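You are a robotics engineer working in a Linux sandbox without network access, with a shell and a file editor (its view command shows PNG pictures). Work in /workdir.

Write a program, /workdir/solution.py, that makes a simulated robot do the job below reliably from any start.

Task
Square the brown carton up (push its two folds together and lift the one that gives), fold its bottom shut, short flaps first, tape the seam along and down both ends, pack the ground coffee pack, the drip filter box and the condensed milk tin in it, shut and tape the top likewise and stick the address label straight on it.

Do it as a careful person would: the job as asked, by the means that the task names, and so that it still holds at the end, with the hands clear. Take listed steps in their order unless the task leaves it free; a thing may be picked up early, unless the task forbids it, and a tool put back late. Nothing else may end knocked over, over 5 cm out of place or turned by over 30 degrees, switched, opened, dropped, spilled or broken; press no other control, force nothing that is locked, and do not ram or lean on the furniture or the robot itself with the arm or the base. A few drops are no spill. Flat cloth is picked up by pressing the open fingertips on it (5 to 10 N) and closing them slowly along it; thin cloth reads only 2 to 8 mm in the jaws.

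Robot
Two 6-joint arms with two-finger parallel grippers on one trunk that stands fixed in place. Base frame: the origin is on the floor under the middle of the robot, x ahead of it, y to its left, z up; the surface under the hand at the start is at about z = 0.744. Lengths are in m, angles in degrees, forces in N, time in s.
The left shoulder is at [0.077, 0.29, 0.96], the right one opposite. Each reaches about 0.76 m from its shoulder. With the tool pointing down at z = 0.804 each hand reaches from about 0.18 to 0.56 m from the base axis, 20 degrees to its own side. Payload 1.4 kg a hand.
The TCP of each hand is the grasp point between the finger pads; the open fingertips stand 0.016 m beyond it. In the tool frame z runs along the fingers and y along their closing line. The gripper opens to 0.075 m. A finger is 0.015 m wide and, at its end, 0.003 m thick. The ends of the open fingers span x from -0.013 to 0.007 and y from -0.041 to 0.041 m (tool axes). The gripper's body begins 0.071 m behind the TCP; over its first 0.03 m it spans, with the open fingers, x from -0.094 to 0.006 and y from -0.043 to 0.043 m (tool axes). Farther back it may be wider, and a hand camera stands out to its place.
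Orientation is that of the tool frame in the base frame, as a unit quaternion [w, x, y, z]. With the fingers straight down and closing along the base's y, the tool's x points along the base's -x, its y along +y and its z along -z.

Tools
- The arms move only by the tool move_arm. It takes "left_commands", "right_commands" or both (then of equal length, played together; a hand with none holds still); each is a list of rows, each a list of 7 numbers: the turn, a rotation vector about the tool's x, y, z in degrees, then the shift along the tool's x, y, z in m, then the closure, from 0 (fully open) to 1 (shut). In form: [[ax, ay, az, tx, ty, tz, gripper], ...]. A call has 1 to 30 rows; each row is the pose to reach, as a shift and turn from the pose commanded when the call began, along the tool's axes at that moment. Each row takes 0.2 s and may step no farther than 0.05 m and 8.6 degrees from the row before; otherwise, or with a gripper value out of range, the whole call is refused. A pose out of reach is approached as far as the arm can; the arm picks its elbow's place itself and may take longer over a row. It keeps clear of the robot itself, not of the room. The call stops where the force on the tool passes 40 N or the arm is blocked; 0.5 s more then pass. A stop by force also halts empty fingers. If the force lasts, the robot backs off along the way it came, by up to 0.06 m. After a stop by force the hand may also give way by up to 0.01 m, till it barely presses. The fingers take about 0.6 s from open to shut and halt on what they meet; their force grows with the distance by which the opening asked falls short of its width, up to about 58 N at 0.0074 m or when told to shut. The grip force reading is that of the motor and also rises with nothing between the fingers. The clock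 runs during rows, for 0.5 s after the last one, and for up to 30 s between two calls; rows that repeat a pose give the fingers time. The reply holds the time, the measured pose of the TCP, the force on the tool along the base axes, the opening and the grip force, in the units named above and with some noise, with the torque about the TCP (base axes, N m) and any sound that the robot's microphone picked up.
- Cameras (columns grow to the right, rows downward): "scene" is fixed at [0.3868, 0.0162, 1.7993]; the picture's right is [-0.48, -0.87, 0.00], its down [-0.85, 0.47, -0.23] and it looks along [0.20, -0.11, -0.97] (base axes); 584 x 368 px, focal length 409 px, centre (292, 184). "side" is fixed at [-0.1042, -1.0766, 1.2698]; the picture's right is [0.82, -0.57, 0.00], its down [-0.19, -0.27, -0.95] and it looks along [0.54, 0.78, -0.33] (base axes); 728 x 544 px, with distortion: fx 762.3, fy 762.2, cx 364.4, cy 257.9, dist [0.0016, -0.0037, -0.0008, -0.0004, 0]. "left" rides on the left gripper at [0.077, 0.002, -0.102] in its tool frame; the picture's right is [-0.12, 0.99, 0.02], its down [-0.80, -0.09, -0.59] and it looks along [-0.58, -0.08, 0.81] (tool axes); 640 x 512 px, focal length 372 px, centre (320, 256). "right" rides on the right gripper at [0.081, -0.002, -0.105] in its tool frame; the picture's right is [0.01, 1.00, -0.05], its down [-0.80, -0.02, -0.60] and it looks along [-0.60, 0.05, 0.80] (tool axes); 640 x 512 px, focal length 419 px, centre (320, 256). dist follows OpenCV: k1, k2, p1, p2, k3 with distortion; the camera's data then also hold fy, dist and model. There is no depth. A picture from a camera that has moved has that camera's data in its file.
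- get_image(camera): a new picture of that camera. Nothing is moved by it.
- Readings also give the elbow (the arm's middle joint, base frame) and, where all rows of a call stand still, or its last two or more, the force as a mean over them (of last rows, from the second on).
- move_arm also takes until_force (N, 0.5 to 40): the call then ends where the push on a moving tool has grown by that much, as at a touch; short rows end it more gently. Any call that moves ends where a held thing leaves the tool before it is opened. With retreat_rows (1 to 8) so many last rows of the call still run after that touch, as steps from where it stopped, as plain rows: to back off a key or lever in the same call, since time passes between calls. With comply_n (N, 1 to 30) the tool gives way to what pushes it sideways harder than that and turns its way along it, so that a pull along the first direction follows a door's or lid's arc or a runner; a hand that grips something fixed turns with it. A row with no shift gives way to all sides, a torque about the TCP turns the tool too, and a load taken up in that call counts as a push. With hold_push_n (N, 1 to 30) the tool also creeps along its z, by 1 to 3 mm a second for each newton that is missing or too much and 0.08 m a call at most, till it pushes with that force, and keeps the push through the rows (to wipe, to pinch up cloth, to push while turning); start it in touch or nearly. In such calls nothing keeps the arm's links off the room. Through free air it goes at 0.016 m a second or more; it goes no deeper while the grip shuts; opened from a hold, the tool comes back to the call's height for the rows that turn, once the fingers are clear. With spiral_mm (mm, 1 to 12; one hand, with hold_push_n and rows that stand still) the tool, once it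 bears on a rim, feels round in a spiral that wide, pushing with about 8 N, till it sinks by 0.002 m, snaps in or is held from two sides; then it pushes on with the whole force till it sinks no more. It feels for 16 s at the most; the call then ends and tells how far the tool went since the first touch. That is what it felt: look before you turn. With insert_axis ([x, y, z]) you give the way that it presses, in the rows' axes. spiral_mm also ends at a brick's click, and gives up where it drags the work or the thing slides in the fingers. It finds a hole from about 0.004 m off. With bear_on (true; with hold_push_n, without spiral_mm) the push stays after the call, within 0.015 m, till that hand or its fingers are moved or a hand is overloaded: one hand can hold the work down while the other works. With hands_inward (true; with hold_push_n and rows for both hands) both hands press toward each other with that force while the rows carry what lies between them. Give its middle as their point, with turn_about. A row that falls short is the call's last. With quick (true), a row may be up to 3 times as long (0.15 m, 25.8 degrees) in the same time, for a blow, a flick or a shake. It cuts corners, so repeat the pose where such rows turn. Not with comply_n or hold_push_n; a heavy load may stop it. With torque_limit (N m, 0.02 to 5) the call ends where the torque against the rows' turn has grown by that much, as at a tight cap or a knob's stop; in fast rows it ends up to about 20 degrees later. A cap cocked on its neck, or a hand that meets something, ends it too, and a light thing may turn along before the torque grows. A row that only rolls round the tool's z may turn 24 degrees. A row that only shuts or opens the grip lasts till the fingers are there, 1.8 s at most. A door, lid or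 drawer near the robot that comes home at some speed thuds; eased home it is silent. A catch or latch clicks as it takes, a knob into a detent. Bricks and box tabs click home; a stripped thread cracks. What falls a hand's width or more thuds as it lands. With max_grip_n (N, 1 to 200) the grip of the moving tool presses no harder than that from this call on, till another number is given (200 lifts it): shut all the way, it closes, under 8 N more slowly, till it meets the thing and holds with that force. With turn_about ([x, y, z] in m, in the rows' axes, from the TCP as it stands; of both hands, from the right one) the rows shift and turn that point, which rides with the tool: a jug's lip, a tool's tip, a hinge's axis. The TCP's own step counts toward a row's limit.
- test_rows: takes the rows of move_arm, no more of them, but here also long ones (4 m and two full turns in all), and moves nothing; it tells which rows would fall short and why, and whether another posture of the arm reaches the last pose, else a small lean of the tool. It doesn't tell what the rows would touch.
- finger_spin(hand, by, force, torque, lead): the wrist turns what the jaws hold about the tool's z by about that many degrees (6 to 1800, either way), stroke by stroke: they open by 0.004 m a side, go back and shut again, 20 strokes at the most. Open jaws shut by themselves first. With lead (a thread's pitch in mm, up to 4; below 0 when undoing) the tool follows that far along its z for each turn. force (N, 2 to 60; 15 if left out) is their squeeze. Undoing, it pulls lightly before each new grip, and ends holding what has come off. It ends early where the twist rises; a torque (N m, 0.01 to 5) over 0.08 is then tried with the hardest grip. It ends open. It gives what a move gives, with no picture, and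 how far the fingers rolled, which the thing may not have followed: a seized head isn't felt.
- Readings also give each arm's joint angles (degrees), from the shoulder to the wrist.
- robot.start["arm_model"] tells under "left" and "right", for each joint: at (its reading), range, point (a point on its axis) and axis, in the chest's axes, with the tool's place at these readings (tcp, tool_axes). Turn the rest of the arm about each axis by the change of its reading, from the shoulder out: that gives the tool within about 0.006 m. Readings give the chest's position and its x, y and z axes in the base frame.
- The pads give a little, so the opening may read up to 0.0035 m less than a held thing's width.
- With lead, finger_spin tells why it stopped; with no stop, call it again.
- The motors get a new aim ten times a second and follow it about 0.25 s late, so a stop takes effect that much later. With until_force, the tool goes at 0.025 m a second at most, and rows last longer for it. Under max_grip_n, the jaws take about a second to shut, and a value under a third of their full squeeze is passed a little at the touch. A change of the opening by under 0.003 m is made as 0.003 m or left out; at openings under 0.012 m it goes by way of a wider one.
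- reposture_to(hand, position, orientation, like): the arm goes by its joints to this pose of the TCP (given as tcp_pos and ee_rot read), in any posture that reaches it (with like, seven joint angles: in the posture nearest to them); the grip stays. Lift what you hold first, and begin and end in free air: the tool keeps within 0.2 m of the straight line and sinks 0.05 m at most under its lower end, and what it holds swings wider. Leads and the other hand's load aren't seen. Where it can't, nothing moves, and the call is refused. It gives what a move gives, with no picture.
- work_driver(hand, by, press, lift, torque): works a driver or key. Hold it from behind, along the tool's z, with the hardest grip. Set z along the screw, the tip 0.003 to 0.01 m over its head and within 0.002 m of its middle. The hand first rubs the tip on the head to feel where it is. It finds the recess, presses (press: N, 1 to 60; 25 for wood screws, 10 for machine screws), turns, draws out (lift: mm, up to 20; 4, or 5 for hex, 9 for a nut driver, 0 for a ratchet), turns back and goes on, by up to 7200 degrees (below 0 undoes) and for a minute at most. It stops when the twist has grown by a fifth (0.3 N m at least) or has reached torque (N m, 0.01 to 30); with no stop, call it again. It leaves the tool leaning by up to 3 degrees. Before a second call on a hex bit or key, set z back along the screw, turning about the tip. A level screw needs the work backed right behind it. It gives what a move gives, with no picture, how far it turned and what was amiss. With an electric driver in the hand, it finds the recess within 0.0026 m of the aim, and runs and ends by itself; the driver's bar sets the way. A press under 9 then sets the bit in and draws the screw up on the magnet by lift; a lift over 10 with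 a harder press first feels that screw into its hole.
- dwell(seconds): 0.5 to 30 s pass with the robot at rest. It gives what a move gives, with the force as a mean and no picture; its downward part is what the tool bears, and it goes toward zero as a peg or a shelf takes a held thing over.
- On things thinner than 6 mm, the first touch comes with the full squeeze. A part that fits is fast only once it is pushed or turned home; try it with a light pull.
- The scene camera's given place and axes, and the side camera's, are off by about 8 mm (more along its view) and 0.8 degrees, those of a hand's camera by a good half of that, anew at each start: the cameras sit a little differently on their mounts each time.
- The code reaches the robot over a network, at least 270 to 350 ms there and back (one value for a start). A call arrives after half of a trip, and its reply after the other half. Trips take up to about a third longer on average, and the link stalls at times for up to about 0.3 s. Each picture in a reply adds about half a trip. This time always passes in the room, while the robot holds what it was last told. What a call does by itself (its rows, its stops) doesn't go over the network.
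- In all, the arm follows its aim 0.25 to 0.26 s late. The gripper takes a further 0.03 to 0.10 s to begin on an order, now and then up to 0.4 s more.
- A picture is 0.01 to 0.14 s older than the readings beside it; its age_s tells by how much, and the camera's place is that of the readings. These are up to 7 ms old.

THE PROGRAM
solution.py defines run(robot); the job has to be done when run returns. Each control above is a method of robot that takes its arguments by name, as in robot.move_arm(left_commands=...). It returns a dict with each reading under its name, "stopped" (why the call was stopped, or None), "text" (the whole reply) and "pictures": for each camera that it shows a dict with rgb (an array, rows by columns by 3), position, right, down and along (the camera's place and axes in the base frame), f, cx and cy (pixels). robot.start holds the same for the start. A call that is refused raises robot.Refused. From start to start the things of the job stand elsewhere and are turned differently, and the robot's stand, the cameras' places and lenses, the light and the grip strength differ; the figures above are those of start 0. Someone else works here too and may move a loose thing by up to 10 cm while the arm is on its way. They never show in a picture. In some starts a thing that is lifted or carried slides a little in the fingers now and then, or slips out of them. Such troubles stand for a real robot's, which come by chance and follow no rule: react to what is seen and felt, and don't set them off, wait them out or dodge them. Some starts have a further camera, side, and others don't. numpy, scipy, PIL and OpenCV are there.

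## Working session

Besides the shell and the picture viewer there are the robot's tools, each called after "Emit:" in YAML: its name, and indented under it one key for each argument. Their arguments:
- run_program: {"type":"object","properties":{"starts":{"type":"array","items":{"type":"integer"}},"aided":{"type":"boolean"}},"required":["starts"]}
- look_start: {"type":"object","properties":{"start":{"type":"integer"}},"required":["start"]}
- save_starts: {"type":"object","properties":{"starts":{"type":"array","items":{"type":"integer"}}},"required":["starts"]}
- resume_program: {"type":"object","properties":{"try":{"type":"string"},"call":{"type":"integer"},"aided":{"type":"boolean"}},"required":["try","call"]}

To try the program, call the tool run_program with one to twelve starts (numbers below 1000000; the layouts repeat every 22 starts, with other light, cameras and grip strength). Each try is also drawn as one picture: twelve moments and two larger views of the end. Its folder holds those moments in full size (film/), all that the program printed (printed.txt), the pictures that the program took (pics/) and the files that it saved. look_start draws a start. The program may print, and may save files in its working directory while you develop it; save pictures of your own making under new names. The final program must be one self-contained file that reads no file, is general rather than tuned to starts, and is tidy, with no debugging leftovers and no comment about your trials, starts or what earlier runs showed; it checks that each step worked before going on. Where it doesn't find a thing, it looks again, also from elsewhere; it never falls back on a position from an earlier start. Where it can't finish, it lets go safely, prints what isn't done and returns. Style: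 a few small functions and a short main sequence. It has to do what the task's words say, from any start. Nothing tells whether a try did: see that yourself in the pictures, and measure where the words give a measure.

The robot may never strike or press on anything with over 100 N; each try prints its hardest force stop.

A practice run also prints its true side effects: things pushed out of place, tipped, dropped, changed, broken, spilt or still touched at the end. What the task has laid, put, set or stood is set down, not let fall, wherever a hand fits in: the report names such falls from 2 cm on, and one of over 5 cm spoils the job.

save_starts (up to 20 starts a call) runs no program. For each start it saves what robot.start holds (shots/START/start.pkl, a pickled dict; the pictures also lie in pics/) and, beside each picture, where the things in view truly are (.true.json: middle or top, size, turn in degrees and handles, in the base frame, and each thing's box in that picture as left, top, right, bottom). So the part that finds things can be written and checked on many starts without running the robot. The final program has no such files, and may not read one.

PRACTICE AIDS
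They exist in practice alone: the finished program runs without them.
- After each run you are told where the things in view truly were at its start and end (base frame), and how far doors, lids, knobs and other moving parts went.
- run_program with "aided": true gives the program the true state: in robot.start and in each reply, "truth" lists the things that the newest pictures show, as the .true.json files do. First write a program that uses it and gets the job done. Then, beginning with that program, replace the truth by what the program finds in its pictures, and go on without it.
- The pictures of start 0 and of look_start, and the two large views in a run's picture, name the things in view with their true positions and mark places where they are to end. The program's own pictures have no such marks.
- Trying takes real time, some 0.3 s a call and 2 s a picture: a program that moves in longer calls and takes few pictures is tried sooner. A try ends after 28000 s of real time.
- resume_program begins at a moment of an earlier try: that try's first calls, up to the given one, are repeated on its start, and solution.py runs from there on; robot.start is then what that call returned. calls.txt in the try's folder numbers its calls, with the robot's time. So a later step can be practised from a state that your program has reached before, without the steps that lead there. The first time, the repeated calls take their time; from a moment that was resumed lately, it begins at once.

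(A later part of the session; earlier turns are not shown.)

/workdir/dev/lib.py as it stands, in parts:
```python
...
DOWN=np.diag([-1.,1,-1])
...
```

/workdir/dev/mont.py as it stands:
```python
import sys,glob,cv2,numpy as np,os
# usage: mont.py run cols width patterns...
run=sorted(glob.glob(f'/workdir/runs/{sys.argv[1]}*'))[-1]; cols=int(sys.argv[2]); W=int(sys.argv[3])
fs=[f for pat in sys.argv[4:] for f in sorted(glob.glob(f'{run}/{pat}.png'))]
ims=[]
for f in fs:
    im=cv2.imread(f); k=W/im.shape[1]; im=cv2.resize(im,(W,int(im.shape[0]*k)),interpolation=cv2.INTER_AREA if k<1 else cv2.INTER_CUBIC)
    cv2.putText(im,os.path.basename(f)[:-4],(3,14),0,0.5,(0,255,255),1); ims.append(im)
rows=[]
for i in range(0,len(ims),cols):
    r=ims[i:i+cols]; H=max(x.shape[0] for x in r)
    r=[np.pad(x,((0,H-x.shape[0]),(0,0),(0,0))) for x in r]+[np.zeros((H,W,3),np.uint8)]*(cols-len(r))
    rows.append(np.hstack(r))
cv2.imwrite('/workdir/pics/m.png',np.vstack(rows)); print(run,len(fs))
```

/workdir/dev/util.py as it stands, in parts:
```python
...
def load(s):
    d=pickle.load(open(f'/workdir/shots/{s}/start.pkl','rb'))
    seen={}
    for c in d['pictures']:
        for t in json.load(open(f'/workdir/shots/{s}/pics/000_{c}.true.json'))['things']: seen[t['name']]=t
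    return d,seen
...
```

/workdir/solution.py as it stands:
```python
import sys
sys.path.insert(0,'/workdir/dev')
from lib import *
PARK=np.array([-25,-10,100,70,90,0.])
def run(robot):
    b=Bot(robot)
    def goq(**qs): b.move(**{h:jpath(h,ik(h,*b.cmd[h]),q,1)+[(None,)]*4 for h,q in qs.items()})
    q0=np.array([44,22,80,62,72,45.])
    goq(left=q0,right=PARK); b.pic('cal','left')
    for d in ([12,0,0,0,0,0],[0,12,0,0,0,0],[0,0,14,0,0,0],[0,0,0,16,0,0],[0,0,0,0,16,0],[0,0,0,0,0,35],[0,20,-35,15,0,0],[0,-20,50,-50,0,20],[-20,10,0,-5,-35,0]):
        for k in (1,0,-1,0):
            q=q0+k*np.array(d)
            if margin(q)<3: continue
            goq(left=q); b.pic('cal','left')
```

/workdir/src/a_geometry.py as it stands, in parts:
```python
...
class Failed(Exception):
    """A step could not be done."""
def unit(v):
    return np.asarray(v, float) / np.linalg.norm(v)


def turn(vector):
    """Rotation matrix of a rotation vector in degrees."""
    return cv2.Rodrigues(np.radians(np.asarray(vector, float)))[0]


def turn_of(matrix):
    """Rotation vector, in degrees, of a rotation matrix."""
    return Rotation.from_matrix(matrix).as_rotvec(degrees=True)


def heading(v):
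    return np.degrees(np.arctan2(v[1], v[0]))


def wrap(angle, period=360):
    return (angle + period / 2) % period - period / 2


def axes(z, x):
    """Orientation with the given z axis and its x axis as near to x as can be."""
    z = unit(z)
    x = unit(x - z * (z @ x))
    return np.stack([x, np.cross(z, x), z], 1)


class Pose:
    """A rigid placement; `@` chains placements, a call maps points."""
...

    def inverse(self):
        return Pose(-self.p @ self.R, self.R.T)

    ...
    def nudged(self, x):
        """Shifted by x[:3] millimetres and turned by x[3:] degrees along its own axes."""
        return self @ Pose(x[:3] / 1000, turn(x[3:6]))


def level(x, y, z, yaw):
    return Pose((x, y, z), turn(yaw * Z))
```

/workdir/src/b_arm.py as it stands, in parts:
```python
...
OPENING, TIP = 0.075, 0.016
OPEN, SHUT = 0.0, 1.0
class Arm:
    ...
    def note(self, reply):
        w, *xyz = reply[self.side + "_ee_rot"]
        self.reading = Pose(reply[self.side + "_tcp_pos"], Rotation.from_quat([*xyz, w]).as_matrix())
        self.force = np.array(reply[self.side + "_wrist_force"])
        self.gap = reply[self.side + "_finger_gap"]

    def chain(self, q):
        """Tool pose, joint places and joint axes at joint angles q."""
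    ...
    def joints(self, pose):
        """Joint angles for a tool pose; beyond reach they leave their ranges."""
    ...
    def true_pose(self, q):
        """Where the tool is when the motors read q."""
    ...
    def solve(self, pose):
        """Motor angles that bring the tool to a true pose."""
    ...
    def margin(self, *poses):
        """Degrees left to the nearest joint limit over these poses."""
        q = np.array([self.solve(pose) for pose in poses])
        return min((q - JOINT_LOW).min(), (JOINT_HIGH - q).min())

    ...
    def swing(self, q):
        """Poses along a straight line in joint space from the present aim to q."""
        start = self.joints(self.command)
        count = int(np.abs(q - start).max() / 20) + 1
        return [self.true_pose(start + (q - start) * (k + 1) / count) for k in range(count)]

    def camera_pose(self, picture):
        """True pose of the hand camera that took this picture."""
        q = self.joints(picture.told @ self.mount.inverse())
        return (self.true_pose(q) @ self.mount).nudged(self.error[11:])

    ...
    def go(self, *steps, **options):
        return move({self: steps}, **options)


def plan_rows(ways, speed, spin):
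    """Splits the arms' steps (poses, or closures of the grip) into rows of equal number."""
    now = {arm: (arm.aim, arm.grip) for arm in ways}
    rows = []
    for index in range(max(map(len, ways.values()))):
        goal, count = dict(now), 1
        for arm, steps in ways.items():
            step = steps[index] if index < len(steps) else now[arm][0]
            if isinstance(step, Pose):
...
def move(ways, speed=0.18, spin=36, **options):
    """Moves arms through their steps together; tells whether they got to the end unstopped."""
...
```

```bash
cd /workdir; cat >> dev/util.py <<'E'
def flat_truth(T):
    c=T['brown carton inside']; a=np.radians(c['yaw'])
    if 'brown carton' in T: return np.array([*T['brown carton']['centre'][:2],T['brown carton']['foot_top_z'][0]]),c['yaw']
    return np.array(c['top'])+[-0.0445*np.sin(a),0.0445*np.cos(a),-0.078],c['yaw']
E
cat > src/c_pictures.py <<'E'
# ---------------------------------------------------------------- pictures

class Picture:
    """A picture with its camera: `told` is the pose in its data, `pose` the corrected one."""

    def __init__(self, data):
        self.rgb = cv2.GaussianBlur(np.float32(data["rgb"]), (0, 0), 0.8) + 4
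        R = Rotation.from_matrix(np.stack([data["right"], data["down"], data["along"]], 1)).as_matrix()
        self.told = self.pose = Pose(data["position"], R)
        self.f, self.centre = data["f"], np.array([data["cx"], data["cy"]]) - 0.5
        self.hidden = np.zeros(self.rgb.shape[:2], np.uint8)

    def project(self, points, pose=None):
        seen = (pose or self.pose).inverse()(points)
        return seen[..., :2] / np.maximum(seen[..., 2:], 0.02) * self.f + self.centre

    def rays(self, pixels):
        """Directions, in the camera's axes, through these pixels."""
        flat = (np.asarray(pixels) - self.centre) / self.f
        return np.concatenate([flat, np.ones_like(flat[..., :1])], -1)

    def sample(self, image, points):
        """The image's values where it shows a grid of points; nan outside the picture."""
        pixels = np.float32(self.project(points))
        return cv2.remap(np.float32(image), pixels[..., 0], pixels[..., 1], cv2.INTER_LINEAR, borderValue=[np.nan] * 3)

    def cover(self, solids, grow=0):
        """Mask of what convex solids, each given by its corners, cover in the picture."""
        mask = np.zeros(self.rgb.shape[:2], np.uint8)
        for corners in solids:
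            if self.pose.inverse()(corners)[:, 2].max() > 0.02:
                cv2.fillConvexPoly(mask, cv2.convexHull(np.int32(self.project(corners).round())), 1)
        return cv2.dilate(mask, np.ones((2 * grow + 1,) * 2))

    def tints(self):
        """Warmth (red over blue) and greenness of each pixel, against the grey of the room."""
        red, green, blue = np.log(self.rgb).transpose(2, 0, 1)
        warm, lime = red - blue, green - (red + blue) / 2
        grey = warm < np.percentile(warm, 10) + 0.25
        return warm - np.median(warm[grey]), lime - np.median(lime[grey])

    def cardness(self):
        """High on brown card, low on grey; nan on strong colours and behind the arms."""
        warm, lime = self.tints()
        vivid = np.uint8((warm > 0.95) | (lime > 0.2) | (lime < -0.12))
        vivid = cv2.dilate(cv2.morphologyEx(vivid, cv2.MORPH_OPEN, np.ones((5, 5))), np.ones((7, 7)))
        return np.where(vivid | self.hidden, np.nan, self.rgb[..., 0] * (1 - np.exp(-warm)))


def find_edges(picture, image, points, along, outward, reach):
    """Pixels within `reach` of a model's edge points where the image falls most steeply outward."""
    at = picture.project(points)
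    tangent = picture.project(points + 1e-3 * along) - at
    normal = np.c_[tangent[:, 1], -tangent[:, 0]] / np.linalg.norm(tangent, axis=1)[:, None]
    normal *= np.sign((normal * (picture.project(points + 1e-3 * outward) - at)).sum(1))[:, None]
    steps = np.arange(-reach, reach + 0.1, 0.5)
    lines = at[:, None] + normal[:, None] * steps[:, None]
    values = ndimage.map_coordinates(image, [lines[..., 1], lines[..., 0]], order=1, cval=np.nan)
    fall = np.nan_to_num(values[:, :-2] - values[:, 2:])
    best = np.clip(fall.argmax(1), 1, fall.shape[1] - 2)
    before, peak, after = (fall[np.arange(len(at)), best + k] for k in (-1, 0, 1))
    found = (peak > 3) & (before > 0) & (after > 0) & (peak >= np.maximum(before, after))
    offset = steps[best + 1] + 0.25 * (before - after) / np.minimum(before - 2 * peak + after, -1e-6)
    return found, (at + normal * offset[:, None])[found], normal[found]


def box_corners(x, y, z):
    return np.array([(a, b, c) for a in x for b in y for c in z], float)


def hand_solids(pose, gap):
    """The fingers, body and camera of a hand as convex solids."""
    half = gap / 2
    finger = np.r_[box_corners((-0.013, 0.007), (half, half + 0.004), (TIP,)),
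                   box_corners((-0.075, 0.007), (half, half + 0.032), (-0.071,))]
    return [pose(part) for part in (finger, finger * [1, -1, 1],
                                    box_corners((-0.094, 0.007), (-0.05 - half, 0.05 + half), (-0.071, -0.1)),
                                    box_corners((-0.08, -0.008), (-0.036, 0.036), (-0.1, -0.2)),
                                    box_corners((0.0, 0.11), (-0.02, 0.02), (-0.1, -0.14)))]


def arm_solids(arm):
    places = arm.chain(arm.joints(arm.pose))[1]
    cube = box_corners(*[(-0.045, 0.045)] * 3)
    return hand_solids(arm.pose, arm.gap) + [np.r_[a + cube, b + cube] for a, b in zip(places[1:4], places[2:5])]


def ground_grid(z, step=0.003):
    """Points of the level plane at height z over the whole workplace."""
    x, y = np.meshgrid(np.arange(0.0, 0.95, step), np.arange(-0.8, 0.55, step), indexing="ij")
    return np.stack([x, y, np.full_like(x, z)], -1)


E
cat > src/d_calibrate.py <<'E'
# ---------------------------------------------------------------- calibration on the flat carton

FLAT_MIDDLE = np.array([0.0755, 0, 0.0127])


def flat_outline():
    """Points on the flat carton's upper edges, the ways along and out of them; the slots come last.

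    The frame lies on the table under the middle of the lower long wall, x toward the fold that lifts.
    """
    edges = [((-0.111, -0.045), (-0.111, 0.045), -X, 8), ((0.262, -0.048), (0.262, 0.048), X, 8)]
    for s in (1, -1):
        edges += [((-0.107, s * 0.1232), (0.037, s * 0.1232), s * Y, 14),
                  ((0.043, s * 0.1267), (0.258, s * 0.1267), s * Y, 20),
                  ((-0.1071, s * 0.05), (-0.1071, s * 0.123), -X, 8), ((0.2581, s * 0.053), (0.2581, s * 0.126), X, 8)]
    edges += [((x, s * 0.056), (x, s * 0.123), out, 6) for s in (1, -1) for x, out in ((0.0374, X), (0.0429, -X))]
    flat = np.concatenate([np.linspace(a, b, count + 2)[1:-1] for a, b, _, count in edges])
    outward = np.concatenate([[out] * count for _, _, out, count in edges])
    return np.c_[flat, np.interp(flat[:, 0], [-0.11, 0.04], [0.0075, 0.0127])], np.cross(outward, Z), outward


def match_flat(picture, carton, reaches, leeway):
    """Fits the camera's pose to the flat carton; returns the matched points, pixels and normals."""
    points, along, outward = flat_outline()
    image, start, x = picture.cardness(), picture.pose, np.zeros(6)
    for reach in reaches:
        use = slice(None if reach * np.linalg.norm(start.p - carton.p) / picture.f < 0.004 else -24)
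        found, pixels, normals = find_edges(picture, image, carton(points[use]), along[use] @ carton.R.T,
                                            outward[use] @ carton.R.T, reach)
        model = points[use][found]

        def misfit(x):
            return np.r_[((picture.project(carton(model), start.nudged(x)) - pixels) * normals).sum(1),
                         x / np.repeat(leeway, 3) * reach / 6]

        fit = least_squares(misfit, x, loss="cauchy", f_scale=reach / 5, max_nfev=20)
        x, picture.pose = fit.x, start.nudged(fit.x)
    good = np.abs(fit.fun[:-6]) < 1.2
    return model[good], pixels[good], normals[good]


def find_flat(picture, table):
    """Rough pose of the flat carton in the scene picture."""
    step = 0.003
    grid = ground_grid(table + FLAT_MIDDLE[2], step)
    warm, lime = picture.tints()
    card = np.where(picture.hidden, 0, np.where((np.abs(warm - 0.58) < 0.25) & (np.abs(lime - 0.03) < 0.11), 1, -1))
    card = np.nan_to_num(picture.sample(card, grid))
    u, v = np.mgrid[-85:86, -85:86] * step
    best = (-np.inf,)
    for yaw in range(-180, 0, 4):
        along, across = np.abs(np.stack([u, v], -1) @ turn(yaw * Z)[:2, :2]).transpose(2, 0, 1)
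        beyond = np.maximum(along - 0.183, across - 0.125)
        kernel = np.float32(beyond < 0) - ((beyond >= 0) & (beyond < 0.02))
        score = cv2.filter2D(card, -1, kernel / np.abs(kernel).sum(), borderType=cv2.BORDER_CONSTANT)
        best = max(best, (score.max(), yaw, *grid.reshape(-1, 3)[score.argmax(), :2]))
    if best[0] < 0.35:
        raise Failed("the flat carton was not found")

    def slot_darkness(pose):
        x, y = np.meshgrid(np.arange(0.022, 0.058, 0.002), np.r_[-0.11:-0.06:0.005, 0.06:0.11:0.005])
        shade = picture.sample(np.where(picture.hidden, np.nan, picture.rgb[..., 0]),
                               pose(np.stack([x, y, 0 * x + FLAT_MIDDLE[2]], -1)))
        return np.nansum(np.median(shade, 1) - shade.min(1))

    _, yaw, x, y = best
    return max((level(x, y, table, yaw + half) @ Pose(-FLAT_MIDDLE * X) for half in (0, 180)), key=slot_darkness)


def carton_seen(picture, guess, reaches, leeway):
    """Pose of the flat carton as this picture's camera has it, and the matches behind it."""
    camera = picture.pose
    matches = match_flat(picture, guess, reaches, leeway)
    seen, picture.pose = camera @ picture.pose.inverse() @ guess, camera
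    middle = seen(FLAT_MIDDLE)
    return level(*middle, heading(seen.R[:, 0])) @ Pose(-FLAT_MIDDLE), matches


def viewpoints(arm, carton, count):
    """Joint angles, as unlike as can be, from which the hand camera sees the flat carton."""
    random, middle, found = np.random.default_rng(0), carton(FLAT_MIDDLE), []
    for _ in range(4000):
        R = turn(random.uniform(-100, 100) * Z) @ turn(random.uniform(-55, 35) * Y) @ turn(random.uniform(-40, 40) * X) @ DOWN
        pose = Pose(middle - R @ (unit([-0.55, 0, 0.83]) * random.uniform(0.33, 0.42) + arm.mount.p), R)
        q, parts = arm.joints(pose), pose([[0, 0, 0], [0.1, 0, -0.12], [-0.09, 0, -0.08], [-0.045, 0, -0.2]])
        if (min((q - JOINT_LOW).min(), (JOINT_HIGH - q).min()) > 12 and 30 < q[4] < 150 and q[2] > 55
                and parts[:, 2].min() > middle[2] + 0.14 and parts[:, 0].min() > 0.2 and parts[:, 1].max() < 0.28
                and ((parts - middle)[:, :2] @ unit(middle[:2])).max() < 0.08):
            found.append(q)
    found = np.array(found)
    chosen = [found[np.abs(found - found.mean(0)).sum(1).argmin()]]
    while len(chosen) < count:
        apart = np.linalg.norm((found[:, None] - np.array(chosen)) * [1, 1, 1, 1, 1, 0.6], axis=2).min(1)
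        chosen.append(found[apart.argmax()])
    return sorted(chosen, key=lambda q: q[5])


FINGER_ENDS = np.array([[0.0055, -0.0392, TIP], [0.0055, 0.0392, TIP]])


def find_fingertips(arm, pictures):
    """Pixels of the open fingers' ends: the one place that never shows card."""
    card = np.max([picture.rgb[..., 0] - picture.rgb[..., 2] for picture in pictures], 0)
    tips = []
    for end, root in zip(*(pictures[0].project(FINGER_ENDS + shift, arm.mount) for shift in (0 * Z, -0.01 * Z))):
        patch = cv2.resize(cv2.getRectSubPix(card, (91, 91), tuple(end)), None, fx=4, fy=4)
        low, high = np.percentile(patch, [3, 70])
        labels, _ = ndimage.label(patch < (low + high) / 2)
        finger = np.argwhere(labels == np.bincount(labels[labels > 0]).argmax())[:, ::-1]
        forward = finger @ unit(end - root)
        tips.append(end + (finger[forward > forward.max() - 8].mean(0) + 0.5) / 4 - 45.5)
    return np.array(tips)


def fit_errors(arms, views, tips, scene, carton):
    """Fits both arms' errors, the scene camera's and the carton's pose to all matched pictures."""
    spread = np.array([1.2, 1.2, 1.2, 4, 3, 3, 0.2, 0.6, 25, 25, 25, 3, 3, 8, 0.5, 0.5, 0.5])
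    usual = np.eye(17)[7]

    def off(picture, camera, placed, model, pixels, normals):
        return 0.25 * ((picture.project(placed(model), camera) - pixels) * normals).sum(1)

    def misfit(x):
        placed = carton.nudged(np.r_[x[:3], 0, 0, x[3]])
        parts = [off(scene[0], scene[0].told.nudged(x[4:10]), placed, *scene[1]) * 4,
                 x[4:10] / [5, 5, 12, 0.6, 0.6, 0.6]]
        for arm, error in zip(arms, x[10:].reshape(2, -1)):
            arm.error = error
            parts += [off(picture, arm.camera_pose(picture), placed, *matches) for picture, matches in views[arm]]
            parts += [(error - usual) / spread, (arm.true_pose(arm.home).p - arm.chain(arm.home)[0].p) / 0.008,
                      2 * (views[arm][0][0].project(FINGER_ENDS, arm.mount.nudged(error[11:])) - tips[arm]).ravel()]
        return np.concatenate(parts)

    fit = least_squares(misfit, np.zeros(44), x_scale="jac", max_nfev=6)
    fit = least_squares(misfit, fit.x, x_scale="jac", loss="soft_l1", max_nfev=12)
    if np.median(np.abs(misfit(fit.x))) > 0.6:
        raise Failed("the cameras and arms could not be matched up")
    return carton.nudged(np.r_[fit.x[:3], 0, 0, fit.x[3]]), fit.x[4:10]


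E
cat > src/e_cell.py <<'E'
# ---------------------------------------------------------------- the workplace

PARK = {"left": np.array([2, -35, 100, 80, 90, 0.0]), "right": np.array([-20, -35, 100, 80, 90, 0.0])}


class Cell:
    """The robot and what it knows of its workplace."""

    def __init__(self, robot):
        self.robot = robot
        self.arms = self.left, self.right = Arm(robot, "left"), Arm(robot, "right")
        self.scene_error = np.zeros(6)
        self.table = 0.74
        self.carton = None

    def park(self, *arms):
        move({arm: arm.swing(PARK[arm.side]) for arm in arms or self.arms})

    def look(self, arm=None):
        """A picture from an arm's camera, or else from the scene camera, with the arms masked."""
        if arm:
            picture = arm.look()
            solids = arm_solids(arm)[:3] + arm_solids(self.left if arm is self.right else self.right)
        else:
            picture = Picture(self.robot.get_image(camera="scene")["pictures"]["scene"])
            picture.pose = picture.told.nudged(self.scene_error)
            solids = arm_solids(self.left) + arm_solids(self.right)
        picture.hidden = picture.cover(solids, 3)
        return picture


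def calibrate(cell):
    """Finds the flat carton and, with it as a target, the errors of the arms and cameras."""
    cell.park()
    scene = cell.look()
    carton, scene_matches = carton_seen(scene, find_flat(scene, cell.table), (10, 6, 4, 3), (15, 1))
    views, tips = {}, {}
    for arm in cell.arms:
        pictures = []
        for q in viewpoints(arm, carton, 9):
            arm.go(*arm.swing(q), OPEN, OPEN)
            pictures.append(cell.look(arm))
        cell.park(arm)
        tips[arm] = find_fingertips(arm, pictures)
        for picture in pictures:
            picture.hidden = cv2.dilate(picture.hidden, np.ones((31, 31)))
        matched = [(picture, match_flat(picture, carton, (70, 45, 25, 12, 6, 4, 3), (20, 4))) for picture in pictures]
        views[arm] = [view for view in matched if len(view[1][0]) > 45]
        if len(views[arm]) < 4:
            raise Failed("the hand cameras did not make out the carton")
    cell.carton, cell.scene_error = fit_errors(cell.arms, views, tips, (scene, scene_matches), carton)
    cell.table = cell.carton.p[2]


E
cat > dev/harness.py <<'E'
"""dev only: logging proxy, checkpoints"""
import pickle,glob,os,sys,time,numpy as np,cv2
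np.set_printoptions(precision=3,suppress=True,linewidth=200)
def I(v): return ','.join(str(int(round(x))) for x in v)
LOG=[None]
def log(*a):
    with open('log.txt','a') as f: print(*a,file=f)
class Proxy:
    def __init__(s,robot):
        s.r=robot; s.start=robot.start; s.Refused=robot.Refused; s.n=0; s.T={}; s.cell=None; s.tag='p'; s.gauge=None; s.seen={}
        s.upd(robot.start)
    def upd(s,r):
        for t in r.get('truth',[]): s.T[t['name']]=t; s.seen[t['name']]=s.n
    def __getattr__(s,name):
        if name.startswith('__'): raise AttributeError(name)
        def f(**kw):
            s.n+=1; r=getattr(s.r,name)(**kw); s.upd(r)
            if name=='get_image':
                c=kw['camera']; p=r['pictures'][c]; fn=f'{s.n:03d}_{s.tag}_{c}'
                cv2.imwrite(fn+'.png',p['rgb'][...,::-1])
                pickle.dump(dict({k:v for k,v in p.items() if k!='rgb'},T=dict(s.T),cell=s.dump()),open(fn+'.pkl','wb'))
            else:
                L=[]
                for a in (s.cell.arms if s.cell else []):
                    h=a.side
                    if h+'_tcp_pos' in r:
                        a.note(r); e=''
                        if h+'_commands' in kw:
                            row=kw[h+'_commands'][-1]; from sol import turn,turn_of
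                            e=f"d={I((a.reading.p-a.command(row[3:6]))*1000)}/{np.linalg.norm(turn_of((a.command.R@turn(row[:3])).T@a.reading.R)):.0f}"
                        L.append(f"{h[0]} {I(a.pose.p*1000)} {e} F={I(a.force)} g={a.gap*1000:.0f}")
                extra=[l for l in r['text'].split('\n') if l and not l.startswith(('time_s','left_','right_','chest','left joints allow','right joints allow','stops so far'))]
                log(f"#{s.n}",' | '.join(L),*([r['stopped']] if r['stopped'] else []),*[x[:110] for x in extra])
            return r
        return f
    def dump(s):
        c=s.cell
        if c is None: return None
        for o in (c,*c.arms): o.robot=None
        b=pickle.dumps(c)
        for o in (c,*c.arms): o.robot=s
        return b
    def mark(s,name):
        pickle.dump(dict(cell=s.dump(),n=s.n,T=s.T,gauge=s.gauge),open(f'state_{name}.pkl','wb')); log('MARK',name,s.n); print('MARK',name,s.n)
    def snap(s,tag,*cams):
        s.tag=tag
        for c in cams or ('side',):
            try: s.get_image(camera=c)
            except s.Refused: pass
        s.tag='p'; log('  ',tag,s.carton())
    def carton(s):
        T=s.T; c=T.get('brown carton')
        if c is None: return ''
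        return f"[{I(np.array(c['centre'])*1000)} yaw {c['yaw']:.0f} tilt {c['tilt']}{'' if s.seen['brown carton']==s.n else ' old'}] "+' '.join(''.join(w[0] for w in k.split()[2:])+f"={t['now']:.0f}" for k,t in sorted(T.items()) if 'now' in t and abs(t['now'])>1 and s.seen.get(k)==s.n)
def begin(robot,state=None):
    import sol
    p=Proxy(robot)
    if state:
        run,name=state; d=pickle.load(open(sorted(glob.glob(f'/workdir/runs/{run}*/state_{name}.pkl'))[-1],'rb'))
        p.cell=pickle.loads(d['cell']); p.n=d['n']; p.T={**d['T'],**p.T}; p.gauge=d['gauge']; p.seen={k:0 for k in p.T}
        for o in (p.cell,*p.cell.arms): o.robot=p
    else: p.cell=sol.Cell(p)
    return p,p.cell
def loadpic(f):
    import sol
    d=pickle.load(open(f,'rb')); d['rgb']=cv2.imread(f[:-4]+'.png')[...,::-1]; cell=pickle.loads(d['cell']); cam=f[:-4].split('_')[-1]
    class R:
        def get_image(s,camera): return {'pictures':{camera:d}}
    for o in (cell,*cell.arms): o.robot=R()
    return (sol.Picture(d) if cam=='side' else cell.look({'left':cell.left,'right':cell.right}.get(cam))),cell,d['T']
E
cat > dev/b.sh <<'E'
#!/bin/bash
# build dev/sol.py from src; with stdin text -> experiment solution.py
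cd /workdir; cat src/*.py > dev/sol.py
if [ "$1" = x ]; then { echo "import sys; sys.path.insert(0,'/workdir/dev')"; echo "for m in ('sol','harness','exp'): sys.modules.pop(m,None)"; echo "from sol import *"; echo "from harness import *"; cat; } > solution.py; fi
E
chmod +x dev/b.sh; dev/b.sh; cat > dev/t1.py <<'E'
import sys; sys.path.insert(0,'/workdir/dev')
from util import *; from sol import *; from harness import *
import time
for s in range(22):
    d,T=load(s)
    class R:
        start=d
        def get_image(s,camera): return d
    c=Cell(R()); p=c.look(); O,yaw=flat_truth(T); t=time.time()
    try: g=find_flat(p,0.74)
    except Failed as e: print(s,e); continue
    k,m=carton_seen(p,g,(10,6,4,3),(15,1)); n=[]
    print(s,I((g.p-O)*1000),round(wrap(heading(g.R[:,0])-yaw)),'|',I((k.p-O)*1000),round(wrap(heading(k.R[:,0])-yaw),1),len(m[0]),round(time.time()-t,1),[I(np.ptp(viewpoints(a,k,9),axis=0)) for a in c.arms])
E
export OMP_NUM_THREADS=1 OPENBLAS_NUM_THREADS=1; python3 dev/t1.py
```

```text
0 8,2,-4 -1 | 7,2,-1 -0.8 93 0.4 ['31,20,42,48,64,165', '66,52,79,64,79,195']
1 -7,-2,-1 -1 | -8,3,19 -0.5 61 0.4 ['35,32,47,44,68,156', '74,55,67,57,79,208']
2 -9,1,5 -1 | -10,2,2 0.1 85 0.4 ['43,45,67,60,69,176', '63,61,78,62,74,202']
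3 2,2,-9 -1 | 1,2,-13 -0.3 96 0.4 ['32,45,71,52,56,167', '79,53,53,38,78,198']
4 -2,-9,-2 -1 | -11,-7,33 -0.2 59 0.4 ['38,43,60,44,67,167', '71,50,59,46,74,206']
5 0,21,-8 1 | 0,26,7 0.2 85 0.4 ['25,28,37,24,58,140', '83,50,57,41,84,204']
6 -7,1,-2 -1 | -6,1,2 -0.3 116 0.4 ['47,47,73,52,70,174', '68,58,65,36,74,205']
7 0,6,-6 1 | -1,9,3 -0.5 86 0.4 ['25,27,43,40,63,158', '62,51,72,66,68,206']
8 -11,3,-1 0 | -12,6,-3 -0.1 80 0.4 ['22,18,34,33,36,153', '53,50,85,78,65,209']
9 12,-4,4 3 | 9,0,10 1.1 77 0.4 ['34,30,44,43,69,158', '65,44,68,65,76,205']
10 8,7,4 0 | 5,6,-9 -0.9 116 0.4 ['48,43,74,62,84,171', '59,58,78,68,86,203']
11 6,20,8 1 | 9,19,0 -0.0 79 0.4 ['37,24,43,45,74,168', '55,46,76,72,87,206']
12 13,-2,2 1 | 10,-1,25 0.8 65 0.4 ['29,33,50,45,64,157', '78,54,55,43,72,209']
13 27,15,4 0 | 23,16,-7 -1.9 76 0.4 ['20,32,56,44,40,138', '45,42,31,16,45,171']
14 -5,11,8 -1 | -2,15,-12 -0.4 96 0.4 ['32,29,48,42,63,155', '81,59,86,71,71,192']
15 -4,6,-4 0 | -1,2,-7 0.2 89 0.4 ['44,34,59,54,83,170', '59,45,74,66,78,207']
16 -5,2,6 -1 | -7,3,11 0.3 88 0.4 ['45,40,61,54,80,174', '75,54,70,65,71,204']
17 -4,-2,4 1 | -2,-7,0 -0.2 67 0.4 ['41,38,55,46,72,161', '72,53,75,69,78,203']
18 8,0,9 1 | 7,3,20 0.3 79 0.4 ['41,32,48,48,75,161', '61,46,69,64,79,204']
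19 0,16,6 1 | 2,16,-1 0.7 67 0.4 ['40,34,62,58,82,169', '55,49,76,69,92,202']
20 -12,-9,-5 0 | -11,-7,7 -0.3 97 0.4 ['48,50,69,60,85,177', '62,65,80,60,71,197']
21 -10,-8,3 0 | -8,-9,-1 0.7 99 0.4 ['42,37,58,60,80,167', '57,54,73,61,89,207']
```

```bash
cd /workdir; python3 - <<'E'
s=open('src/e_cell.py').read()
s=s.replace("""    carton, scene_matches = carton_seen(scene, find_flat(scene, cell.table), (10, 6, 4, 3), (15, 1))
""","""    carton = find_flat(scene, cell.table)
    scene_matches = match_flat(scene, carton, (6, 4, 3), (15, 1))
""")
open('src/e_cell.py','w').write(s)
E
dev/b.sh x <<'E'
from util import flat_truth
def run(robot):
    p,c=begin(robot); t=time.time()
    p.tag='cal'; calibrate(c); p.tag='p'
    O,yaw=flat_truth(p.T)
    print('carton err',I((c.carton.p-O)*1000),round(heading(c.carton.R[:,0])-yaw,1),'scene',c.scene_error.round(1),round(time.time()-t))
    for a in c.arms: print(a.error.round(1))
    p.mark('cal')
    for a in c.arms:
        for x,tilt,roll in ((0.06,30,0),(0.08,30,70*a.sign)):
            P=c.carton([x,-0.03,0.0127]); az=heading(P-a.shoulder)
            R=turn(az*Z)@turn(-tilt*Y)@DOWN@turn(roll*Z); low=min((R@[e,0,TIP])[2] for e in(-0.013,0.007)); T=Pose(P-low*Z,R)
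            if a.margin(T+0.05*Z,T)<2: print('skip'); continue
            a.go(SHUT,*a.swing(a.solve(T+0.08*Z)),T+0.02*Z)
            zs=[]
            for dz in (0.008,0,-0.008): a.go(T+dz*Z,speed=0.03); zs.append(f'{(a.pose.p-T.p)[2]*1000:.1f}/{a.force[2]:.0f}')
            print(a.side,zs); a.go(T+0.1*Z)
        c.park(a)
E
```

```text
(no output)
```

Emit:
run_program:
  starts: [3,18]
  aided: true

```text
start 3: the program ran to its end; ended at 124 s after 62 calls; force stops 0; side effects: none; picture: runs/010_start3/film.png
truly, at the start (base frame, m): brown carton middle [0.365, -0.091, 0.751], turned -83.0 degrees; ground coffee pack middle [0.311, 0.262, 0.77], turned -73.0 degrees; brown carton inside top [0.32, -0.096, 0.827], turned -83.0 degrees; drip filter box middle [0.309, 0.133, 0.784], turned -24.0 degrees; condensed milk tin middle [0.382, 0.287, 0.777], turned -39.0 degrees; address label middle [0.615, 0.224, 0.824], turned -56.0 degrees; brown carton left bottom flap middle [0.276, -0.066, 0.757], turned to 0.0 degrees (shut 90.0, open 0.0); brown carton front bottom flap middle [0.276, -0.102, 0.751], turned to 0.0 degrees (shut 90.0, open 0.0); brown carton left wall middle [0.36, -0.056, 0.757], turned to 2.0 degrees (shut 90.0, open 0.0); brown carton left top flap middle [0.445, -0.046, 0.757], turned to 0.0 degrees (shut 90.0, open 0.0); brown carton back bottom flap middle [0.295, -0.251, 0.76], turned to 0.0 degrees (shut 90.0, open 0.0); brown carton front top flap middle [0.453, -0.08, 0.751], turned to 0.0 degrees (shut 90.0, open 0.0); brown carton back wall middle [0.383, -0.24, 0.76], turned to 178.0 degrees (shut 90.0, open 0.0); brown carton right bottom flap middle [0.303, -0.285, 0.753], turned to -0.0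 degrees (shut 90.0, open 0.0); brown carton right wall middle [0.387, -0.275, 0.753], turned to 2.0 degrees (shut 90.0, open 0.0); brown carton back top flap middle [0.471, -0.229, 0.76], turned to 0.0 degrees (shut 90.0, open 0.0)
truly, at the end (base frame, m): ground coffee pack middle [0.311, 0.262, 0.77], turned -73.0 degrees; brown carton inside top [0.328, -0.091, 0.827], turned -83.0 degrees; drip filter box middle [0.309, 0.133, 0.784], turned -24.0 degrees; condensed milk tin middle [0.382, 0.287, 0.777], turned -39.0 degrees; address label middle [0.615, 0.224, 0.824], turned -56.0 degrees; brown carton right bottom flap middle [0.311, -0.28, 0.753], turned to -0.0 degrees (shut 90.0, open 0.0); brown carton back bottom flap middle [0.303, -0.246, 0.76], turned to 0.0 degrees (shut 90.0, open 0.0); brown carton right wall middle [0.395, -0.27, 0.753], turned to 2.0 degrees (shut 90.0, open 0.0); brown carton back wall middle [0.391, -0.235, 0.76], turned to 178.0 degrees (shut 90.0, open 0.0)
truly, parts that move: brown carton left bottom flap turns from 90 (shut) to 0 (open) degrees: 0 at the start, 0 to 0 on the way, 0 at the end; brown carton front bottom flap turns from 90 (shut) to 0 (open) degrees: 0 at the start, 0 to 0 on the way, 0 at the end; brown carton left wall turns from 90 (shut) to 0 (open) degrees: 2 at the start, 2 to 2 on the way, 2 at the end; brown carton left top flap turns from 90 (shut) to 0 (open) degrees: 0 at the start, 0 to 0 on the way, 0 at the end; brown carton back bottom flap turns from 90 (shut) to 0 (open) degrees: 0 at the start, 0 to 0 on the way, 0 at the end; brown carton front top flap turns from 90 (shut) to 0 (open) degrees: 0 at the start, 0 to 0 on the way, 0 at the end; brown carton back wall turns from 90 (shut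) to 0 (open) degrees: 178 at the start, 178 to 178 on the way, 178 at the end; brown carton right bottom flap turns from 90 (shut) to 0 (open) degrees: -0 at the start, -0 to -0 on the way, -0 at the end
carton err 0,0,-4 -0.4 scene [-0.4 -3.1 -5.2 -0.2 -0.1  0.3] 65
[-0.3  0.6  0.7  6.8 -1.4  0.6  0.1  0.4 41.7  3.3 -7.  -0.1 -2.5  6.5 -0.6  0.   0.2]
[-1.4 -0.  -0.7 -0.1 -0.6  1.9  0.   0.3 -2.8  2.8 -4.8  0.7  0.1  2.6  0.3  0.  -0.2]
MARK cal 40
left ['8.9/2', '1.5/2', '-5.1/5']
left ['8.2/2', '1.1/2', '-4.8/6']
right ['8.6/2', '0.1/3', '-4.5/30']
right ['6.7/2', '-1.3/4', '-3.3/14']

start 18: the program ran to its end; ended at 131 s after 62 calls; force stops 0; side effects: none; picture: runs/010_start18/film.png
truly, at the start (base frame, m): brown carton middle [0.459, -0.114, 0.733], turned -81.0 degrees; ground coffee pack middle [0.484, 0.262, 0.752], turned 146.0 degrees; brown carton inside top [0.415, -0.121, 0.809], turned -81.0 degrees; drip filter box middle [0.456, 0.131, 0.763], turned -86.0 degrees; condensed milk tin middle [0.604, 0.228, 0.758], turned -127.0 degrees; address label middle [0.674, 0.119, 0.806], turned -95.0 degrees; brown carton left bottom flap middle [0.37, -0.092, 0.739], turned to 0.0 degrees (shut 90.0, open 0.0); brown carton front bottom flap middle [0.371, -0.128, 0.733], turned to 0.0 degrees (shut 90.0, open 0.0); brown carton left wall middle [0.454, -0.079, 0.739], turned to 2.0 degrees (shut 90.0, open 0.0); brown carton back bottom flap middle [0.394, -0.276, 0.742], turned to 0.0 degrees (shut 90.0, open 0.0); brown carton right bottom flap middle [0.403, -0.31, 0.735], turned to -0.0 degrees (shut 90.0, open 0.0); brown carton back wall middle [0.482, -0.262, 0.742], turned to 178.0 degrees (shut 90.0, open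 0.0); brown carton left top flap middle [0.538, -0.067, 0.739], turned to 0.0 degrees (shut 90.0, open 0.0); brown carton front top flap middle [0.547, -0.101, 0.733], turned to 0.0 degrees (shut 90.0, open 0.0); brown carton right wall middle [0.487, -0.297, 0.735], turned to 2.0 degrees (shut 90.0, open 0.0); brown carton back top flap middle [0.569, -0.249, 0.742], turned to 0.0 degrees (shut 90.0, open 0.0)
truly, at the end (base frame, m): ground coffee pack middle [0.484, 0.262, 0.752], turned 146.0 degrees; brown carton inside top [0.424, -0.118, 0.809], turned -81.0 degrees; drip filter box middle [0.456, 0.131, 0.763], turned -86.0 degrees; condensed milk tin middle [0.604, 0.228, 0.758], turned -127.0 degrees; address label middle [0.674, 0.119, 0.806], turned -95.0 degrees; brown carton back bottom flap middle [0.403, -0.273, 0.742], turned to 0.0 degrees (shut 90.0, open 0.0); brown carton right bottom flap middle [0.413, -0.307, 0.735], turned to -0.0 degrees (shut 90.0, open 0.0)
truly, parts that move: brown carton left bottom flap turns from 90 (shut) to 0 (open) degrees: 0 at the start, 0 to 0 on the way, 0 at the end; brown carton front bottom flap turns from 90 (shut) to 0 (open) degrees: 0 at the start, 0 to 0 on the way, 0 at the end; brown carton left wall turns from 90 (shut) to 0 (open) degrees: 2 at the start, 2 to 2 on the way, 2 at the end; brown carton back bottom flap turns from 90 (shut) to 0 (open) degrees: 0 at the start, 0 to 0 on the way, 0 at the end; brown carton right bottom flap turns from 90 (shut) to 0 (open) degrees: -0 at the start, -0 to -0 on the way, -0 at the end; brown carton back wall turns from 90 (shut) to 0 (open) degrees: 178 at the start, 178 to 178 on the way, 178 at the end; brown carton left top flap turns from 90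 (shut) to 0 (open) degrees: 0 at the start, 0 to 0 on the way, 0 at the end; brown carton front top flap turns from 90 (shut) to 0 (open) degrees: 0 at the start, 0 to 0 on the way, 0 at the end
carton err -1,0,4 0.6 scene [ 1.   4.1 10.  -0.1  0.4 -0.3] 69
[-0.5  0.4  0.3  1.5 -0.6  3.2  0.   0.2  8.9  0.6  6.1  0.7 -3.1 13.  -0.9 -0.2  0.3]
[-0.4  0.  -0.1  2.7 -1.7 -2.   0.   0.2 15.4 -1.1  4.1 -0.3 -0.4  7.1 -0.2 -0.3 -0.5]
MARK cal 40
left ['10.9/2', '3.3/2', '-2.0/8']
left ['9.9/2', '0.6/3', '-1.4/7']
right ['8.3/2', '0.5/2', '-2.1/25']
right ['6.8/2', '0.5/5', '-1.5/14']
```

```bash
cd /workdir; python3 - <<'E'
s=open('src/b_arm.py').read()
s=s.replace('''        return move({self: steps}, **options)
''','''        return move({self: steps}, **options)

    def settle(self, pose, within=0.0015):
        """Goes to a pose and makes up for the way the soft joints fall short of it."""
        self.go(pose)
        for _ in range(3):
            short = pose.p - self.pose.p
            if np.linalg.norm(short) < within or np.linalg.norm(self.aim.p + short - pose.p) > 0.025:
                break
            self.go(self.aim + 0.8 * short, self.grip)
''')
open('src/b_arm.py','w').write(s)
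s=open('src/a_geometry.py').read()
s=s.rstrip('\n')+'''


def placing(local, point, R):
    """The pose with orientation R that puts its own point `local` on `point`."""
    return Pose(point - R @ local, R)


'''
open('src/a_geometry.py','w').write(s)
E
dev/b.sh x <<'E'
def run(robot):
    p,c=begin(robot,('010_start18','cal')); C=c.carton; L,R=c.arms
    ex,ey=C.R[:,0],C.R[:,1]
    RL=axes(ex-Z,-ey); RR=axes(-ex-Z,-ey)
    tip=np.array([-0.003,0,TIP])
    A=placing(tip,C([-0.111,0,0.002]),RL); B=placing(tip,C([0.262,0,0.007]),RR)
    print(L.solve(A),R.solve(B))
    move({L:[SHUT,*L.swing(L.solve(A+0.1*Z-0.015*ex))],R:[SHUT,*R.swing(R.solve(B+0.1*Z+0.015*ex))]})
    L.settle(A-0.012*ex+0.002*Z); R.settle(B+0.012*ex)
    p.snap('a','left','right','side')
    p.mark('pre')
    a,b=L.aim,R.aim
    for d in (0.012,0.022,0.035,0.05):
        move({L:[a+d*ex],R:[b-d*ex]},speed=0.03); p.snap('b'); log(p.T['brown carton left wall']['now'])
    move({R:[R.aim+0.03*Z]},speed=0.03); p.snap('c')
    move({R:[R.aim+0.03*Z]},speed=0.03); p.snap('c','left','right','side')
E
```

```text
(no output)
```

Emit:
resume_program:
  try: "010_start18"
  call: 40
  aided: true

```text
start 18: the program crashed; ended at 79 s after 0 calls; force stops 0; side effects: none; picture: runs/011_start18/film.png
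truly, at the start (base frame, m): brown carton middle [0.459, -0.114, 0.733], turned -81.0 degrees; ground coffee pack middle [0.484, 0.262, 0.752], turned 146.0 degrees; brown carton inside top [0.415, -0.121, 0.809], turned -81.0 degrees; drip filter box middle [0.456, 0.131, 0.763], turned -86.0 degrees; condensed milk tin middle [0.604, 0.228, 0.758], turned -127.0 degrees; address label middle [0.674, 0.119, 0.806], turned -95.0 degrees; brown carton left bottom flap middle [0.37, -0.092, 0.739], turned to 0.0 degrees (shut 90.0, open 0.0); brown carton front bottom flap middle [0.371, -0.128, 0.733], turned to 0.0 degrees (shut 90.0, open 0.0); brown carton left wall middle [0.454, -0.079, 0.739], turned to 2.0 degrees (shut 90.0, open 0.0); brown carton back bottom flap middle [0.394, -0.276, 0.742], turned to 0.0 degrees (shut 90.0, open 0.0); brown carton right bottom flap middle [0.403, -0.31, 0.735], turned to -0.0 degrees (shut 90.0, open 0.0); brown carton back wall middle [0.482, -0.262, 0.742], turned to 178.0 degrees (shut 90.0, open 0.0); brown carton left top flap middle [0.538, -0.067, 0.739], turned to 0.0 degrees (shut 90.0, open 0.0); brown carton front top flap middle [0.547, -0.101, 0.733], turned to 0.0 degrees (shut 90.0, open 0.0); brown carton right wall middle [0.487, -0.297, 0.735], turned to 2.0 degrees (shut 90.0, open 0.0); brown carton back top flap middle [0.569, -0.249, 0.742], turned to 0.0 degrees (shut 90.0, open 0.0)
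truly, at the end (base frame, m): brown carton middle [0.459, -0.114, 0.733], turned -81.0 degrees; ground coffee pack middle [0.484, 0.262, 0.752], turned 146.0 degrees; brown carton inside top [0.415, -0.121, 0.809], turned -81.0 degrees; drip filter box middle [0.456, 0.131, 0.763], turned -86.0 degrees; condensed milk tin middle [0.604, 0.228, 0.758], turned -127.0 degrees; address label middle [0.674, 0.119, 0.806], turned -95.0 degrees; brown carton back bottom flap middle [0.394, -0.276, 0.742], turned to 0.0 degrees (shut 90.0, open 0.0); brown carton right bottom flap middle [0.403, -0.31, 0.735], turned to -0.0 degrees (shut 90.0, open 0.0)
truly, parts that move: brown carton left bottom flap turns from 90 (shut) to 0 (open) degrees: 0 at the start, 0 to 0 on the way, 0 at the end; brown carton front bottom flap turns from 90 (shut) to 0 (open) degrees: 0 at the start, 0 to 0 on the way, 0 at the end; brown carton left wall turns from 90 (shut) to 0 (open) degrees: 2 at the start, 2 to 2 on the way, 2 at the end; brown carton back bottom flap turns from 90 (shut) to 0 (open) degrees: 0 at the start, 0 to 0 on the way, 0 at the end; brown carton right bottom flap turns from 90 (shut) to 0 (open) degrees: -0 at the start, -0 to -0 on the way, -0 at the end; brown carton back wall turns from 90 (shut) to 0 (open) degrees: 178 at the start, 178 to 178 on the way, 178 at the end; brown carton left top flap turns from 90 (shut) to 0 (open) degrees: 0 at the start, 0 to 0 on the way, 0 at the end; brown carton front top flap turns from 90 (shut) to 0 (open) degrees: 0 at the start, 0 to 0 on the way, 0 at the end
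[ 24.165  52.262 101.233  -4.821  54.281  39.741] [-20.543 100.221  -2.764 106.613  54.07  -37.825]
Traceback (most recent call last):
  File "solution.py", line 12, in run
    move({L:[SHUT,*L.swing(L.solve(A+0.1*Z-0.015*ex))],R:[SHUT,*R.swing(R.solve(B+0.1*Z+0.015*ex))]})
                                   ~~~~~~~^~~~~~~~~
TypeError: unsupported operand type(s) for -: 'Pose' and 'float'
```

```bash
cd /workdir; cat runs/011*/log.txt; python3 dev/mont.py 011 4 480 '*_a_*' '*_b_*' '*_c_*'
```

```text
cat: 'runs/011*/log.txt': No such file or directory
Traceback (most recent call last):
  File "/workdir/dev/mont.py", line 14, in <module>
    cv2.imwrite('/workdir/pics/m.png',np.vstack(rows)); print(run,len(fs))
                                      ~~~~~~~~~^^^^^^
ValueError: need at least one array to concatenate
```

View /workdir/pics/m.png

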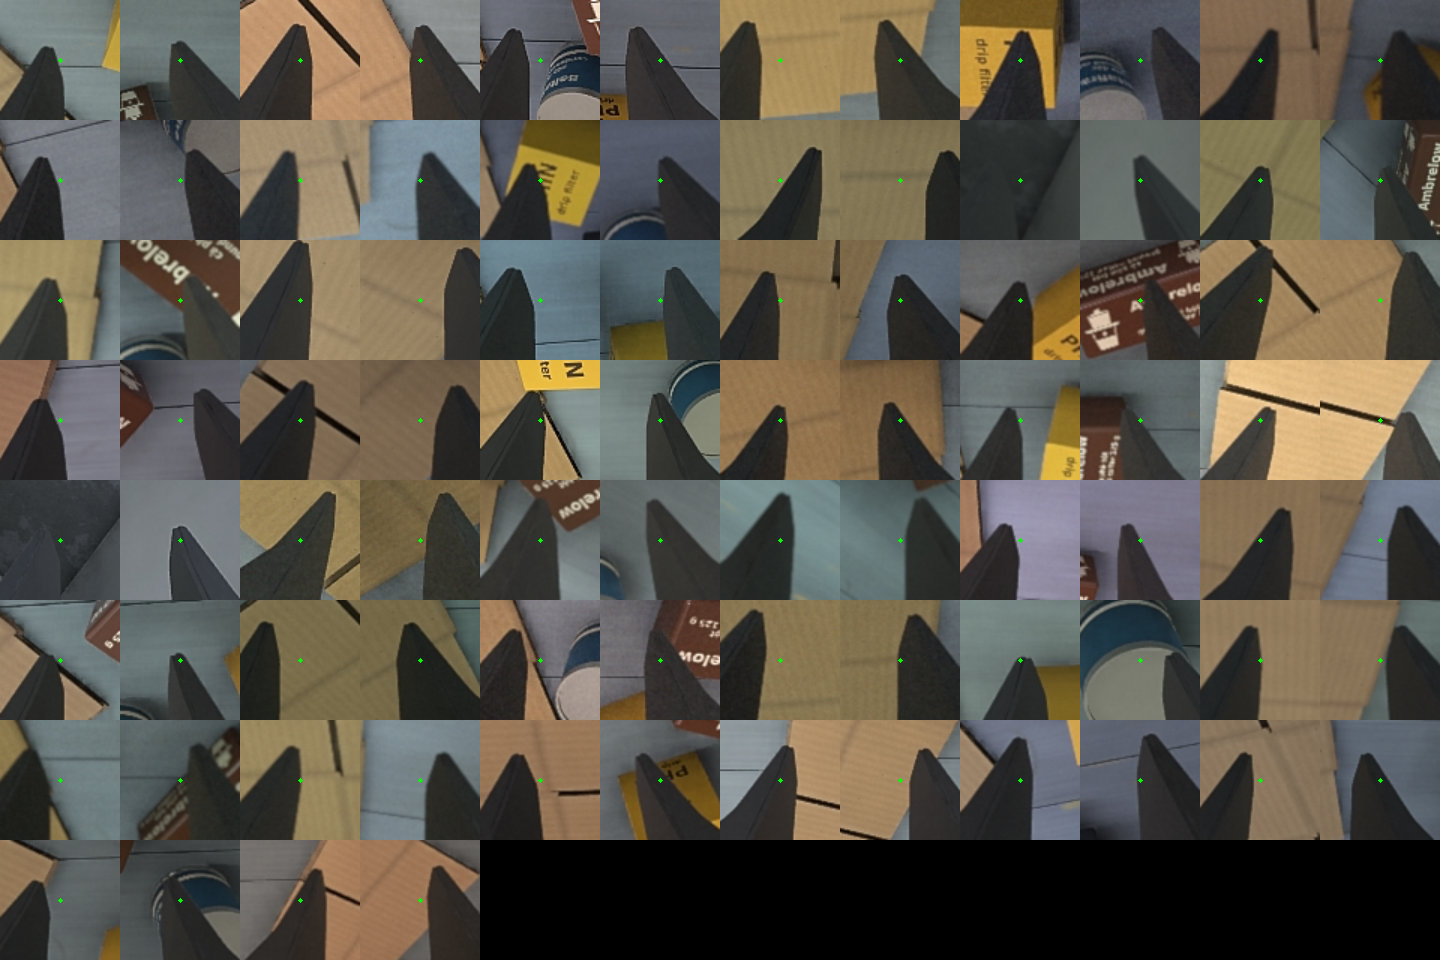

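```bash
cd /workdir; python3 - <<'E'
s=open('src/a_geometry.py').read()
s=s.replace('''    def inverse(self):''','''    def __sub__(self, shift):
        return Pose(self.p - shift, self.R)

    def inverse(self):''')
open('src/a_geometry.py','w').write(s)
s=open('dev/mont.py').read()
s=s.replace("ims=[]\n","ims=[]\ncv2.imwrite('/workdir/pics/m.png',np.zeros((8,8,3),np.uint8))\n",1)
open('dev/mont.py','w').write(s)
E
cat > dev/dry.py <<'E'
"""runs solution.py against an ideal arm; reports reach problems"""
import sys,os,runpy,numpy as np
os.makedirs('/tmp/dry',exist_ok=True); os.chdir('/tmp/dry'); open('log.txt','w')
g=runpy.run_path('/workdir/solution.py'); import harness,sol
from sol import *
P=[]; ob=harness.begin
def begin(r,state=None):
    p,c=ob(r,state); P.append(p); p.dry=True; return p,c
g['run'].__globals__['begin']=begin
class Fake:
    start={}
    class Refused(Exception): pass
    def get_image(s,camera): raise s.Refused()
    def dwell(s,**k): return s.move_arm()
    def move_arm(s,**kw):
        r=dict(stopped=None,text='')
        for a in P[0].cell.arms:
            rows=kw.get(a.side+'_commands')
            if rows:
                Q=np.array([a.joints(a.command@Pose(x[3:6],turn(x[:3]))) for x in rows]); m=np.minimum(Q-JOINT_LOW,JOINT_HIGH-Q)
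                if m.min()<0.5: print('LIMIT call',P[0].n,a.side,'rows',np.where(m.min(1)<.5)[0][[0,-1]],'of',len(rows),'joint',np.where(m.min(0)<.5)[0])
                low=min(np.concatenate(hand_solids(a.true_pose(q),0.075*(1-x[6]))[2:])[:,2].min() for q,x in zip(Q,rows))-P[0].cell.table
                if low<0.005: print('LOW call',P[0].n,a.side,round(low,3))
            t=a.command@Pose(rows[-1][3:6],turn(rows[-1][:3])) if rows else a.command
            x=Rotation.from_matrix(t.R).as_quat()
            r.update({a.side+'_tcp_pos':t.p,a.side+'_ee_rot':[x[3],*x[:3]],a.side+'_wrist_force':[0,0,0],a.side+'_finger_gap':0.075*(1-rows[-1][6]) if rows else a.gap})
        return r
g['run'](Fake()); print('dry ok',P[0].n)
E
sed -i "s/010_start18/010_start3/; s/axes(ex-Z/axes(.7*ex-Z/; s/axes(-ex-Z/axes(-.7*ex-Z/" solution.py; dev/b.sh; python3 dev/dry.py
```

```text
[ 32.46   31.645 127.07  -11.399  64.77   43.913] [-20.058  53.441  84.092  61.079  60.147 -34.94 ]
MARK pre 46
dry ok 60
```

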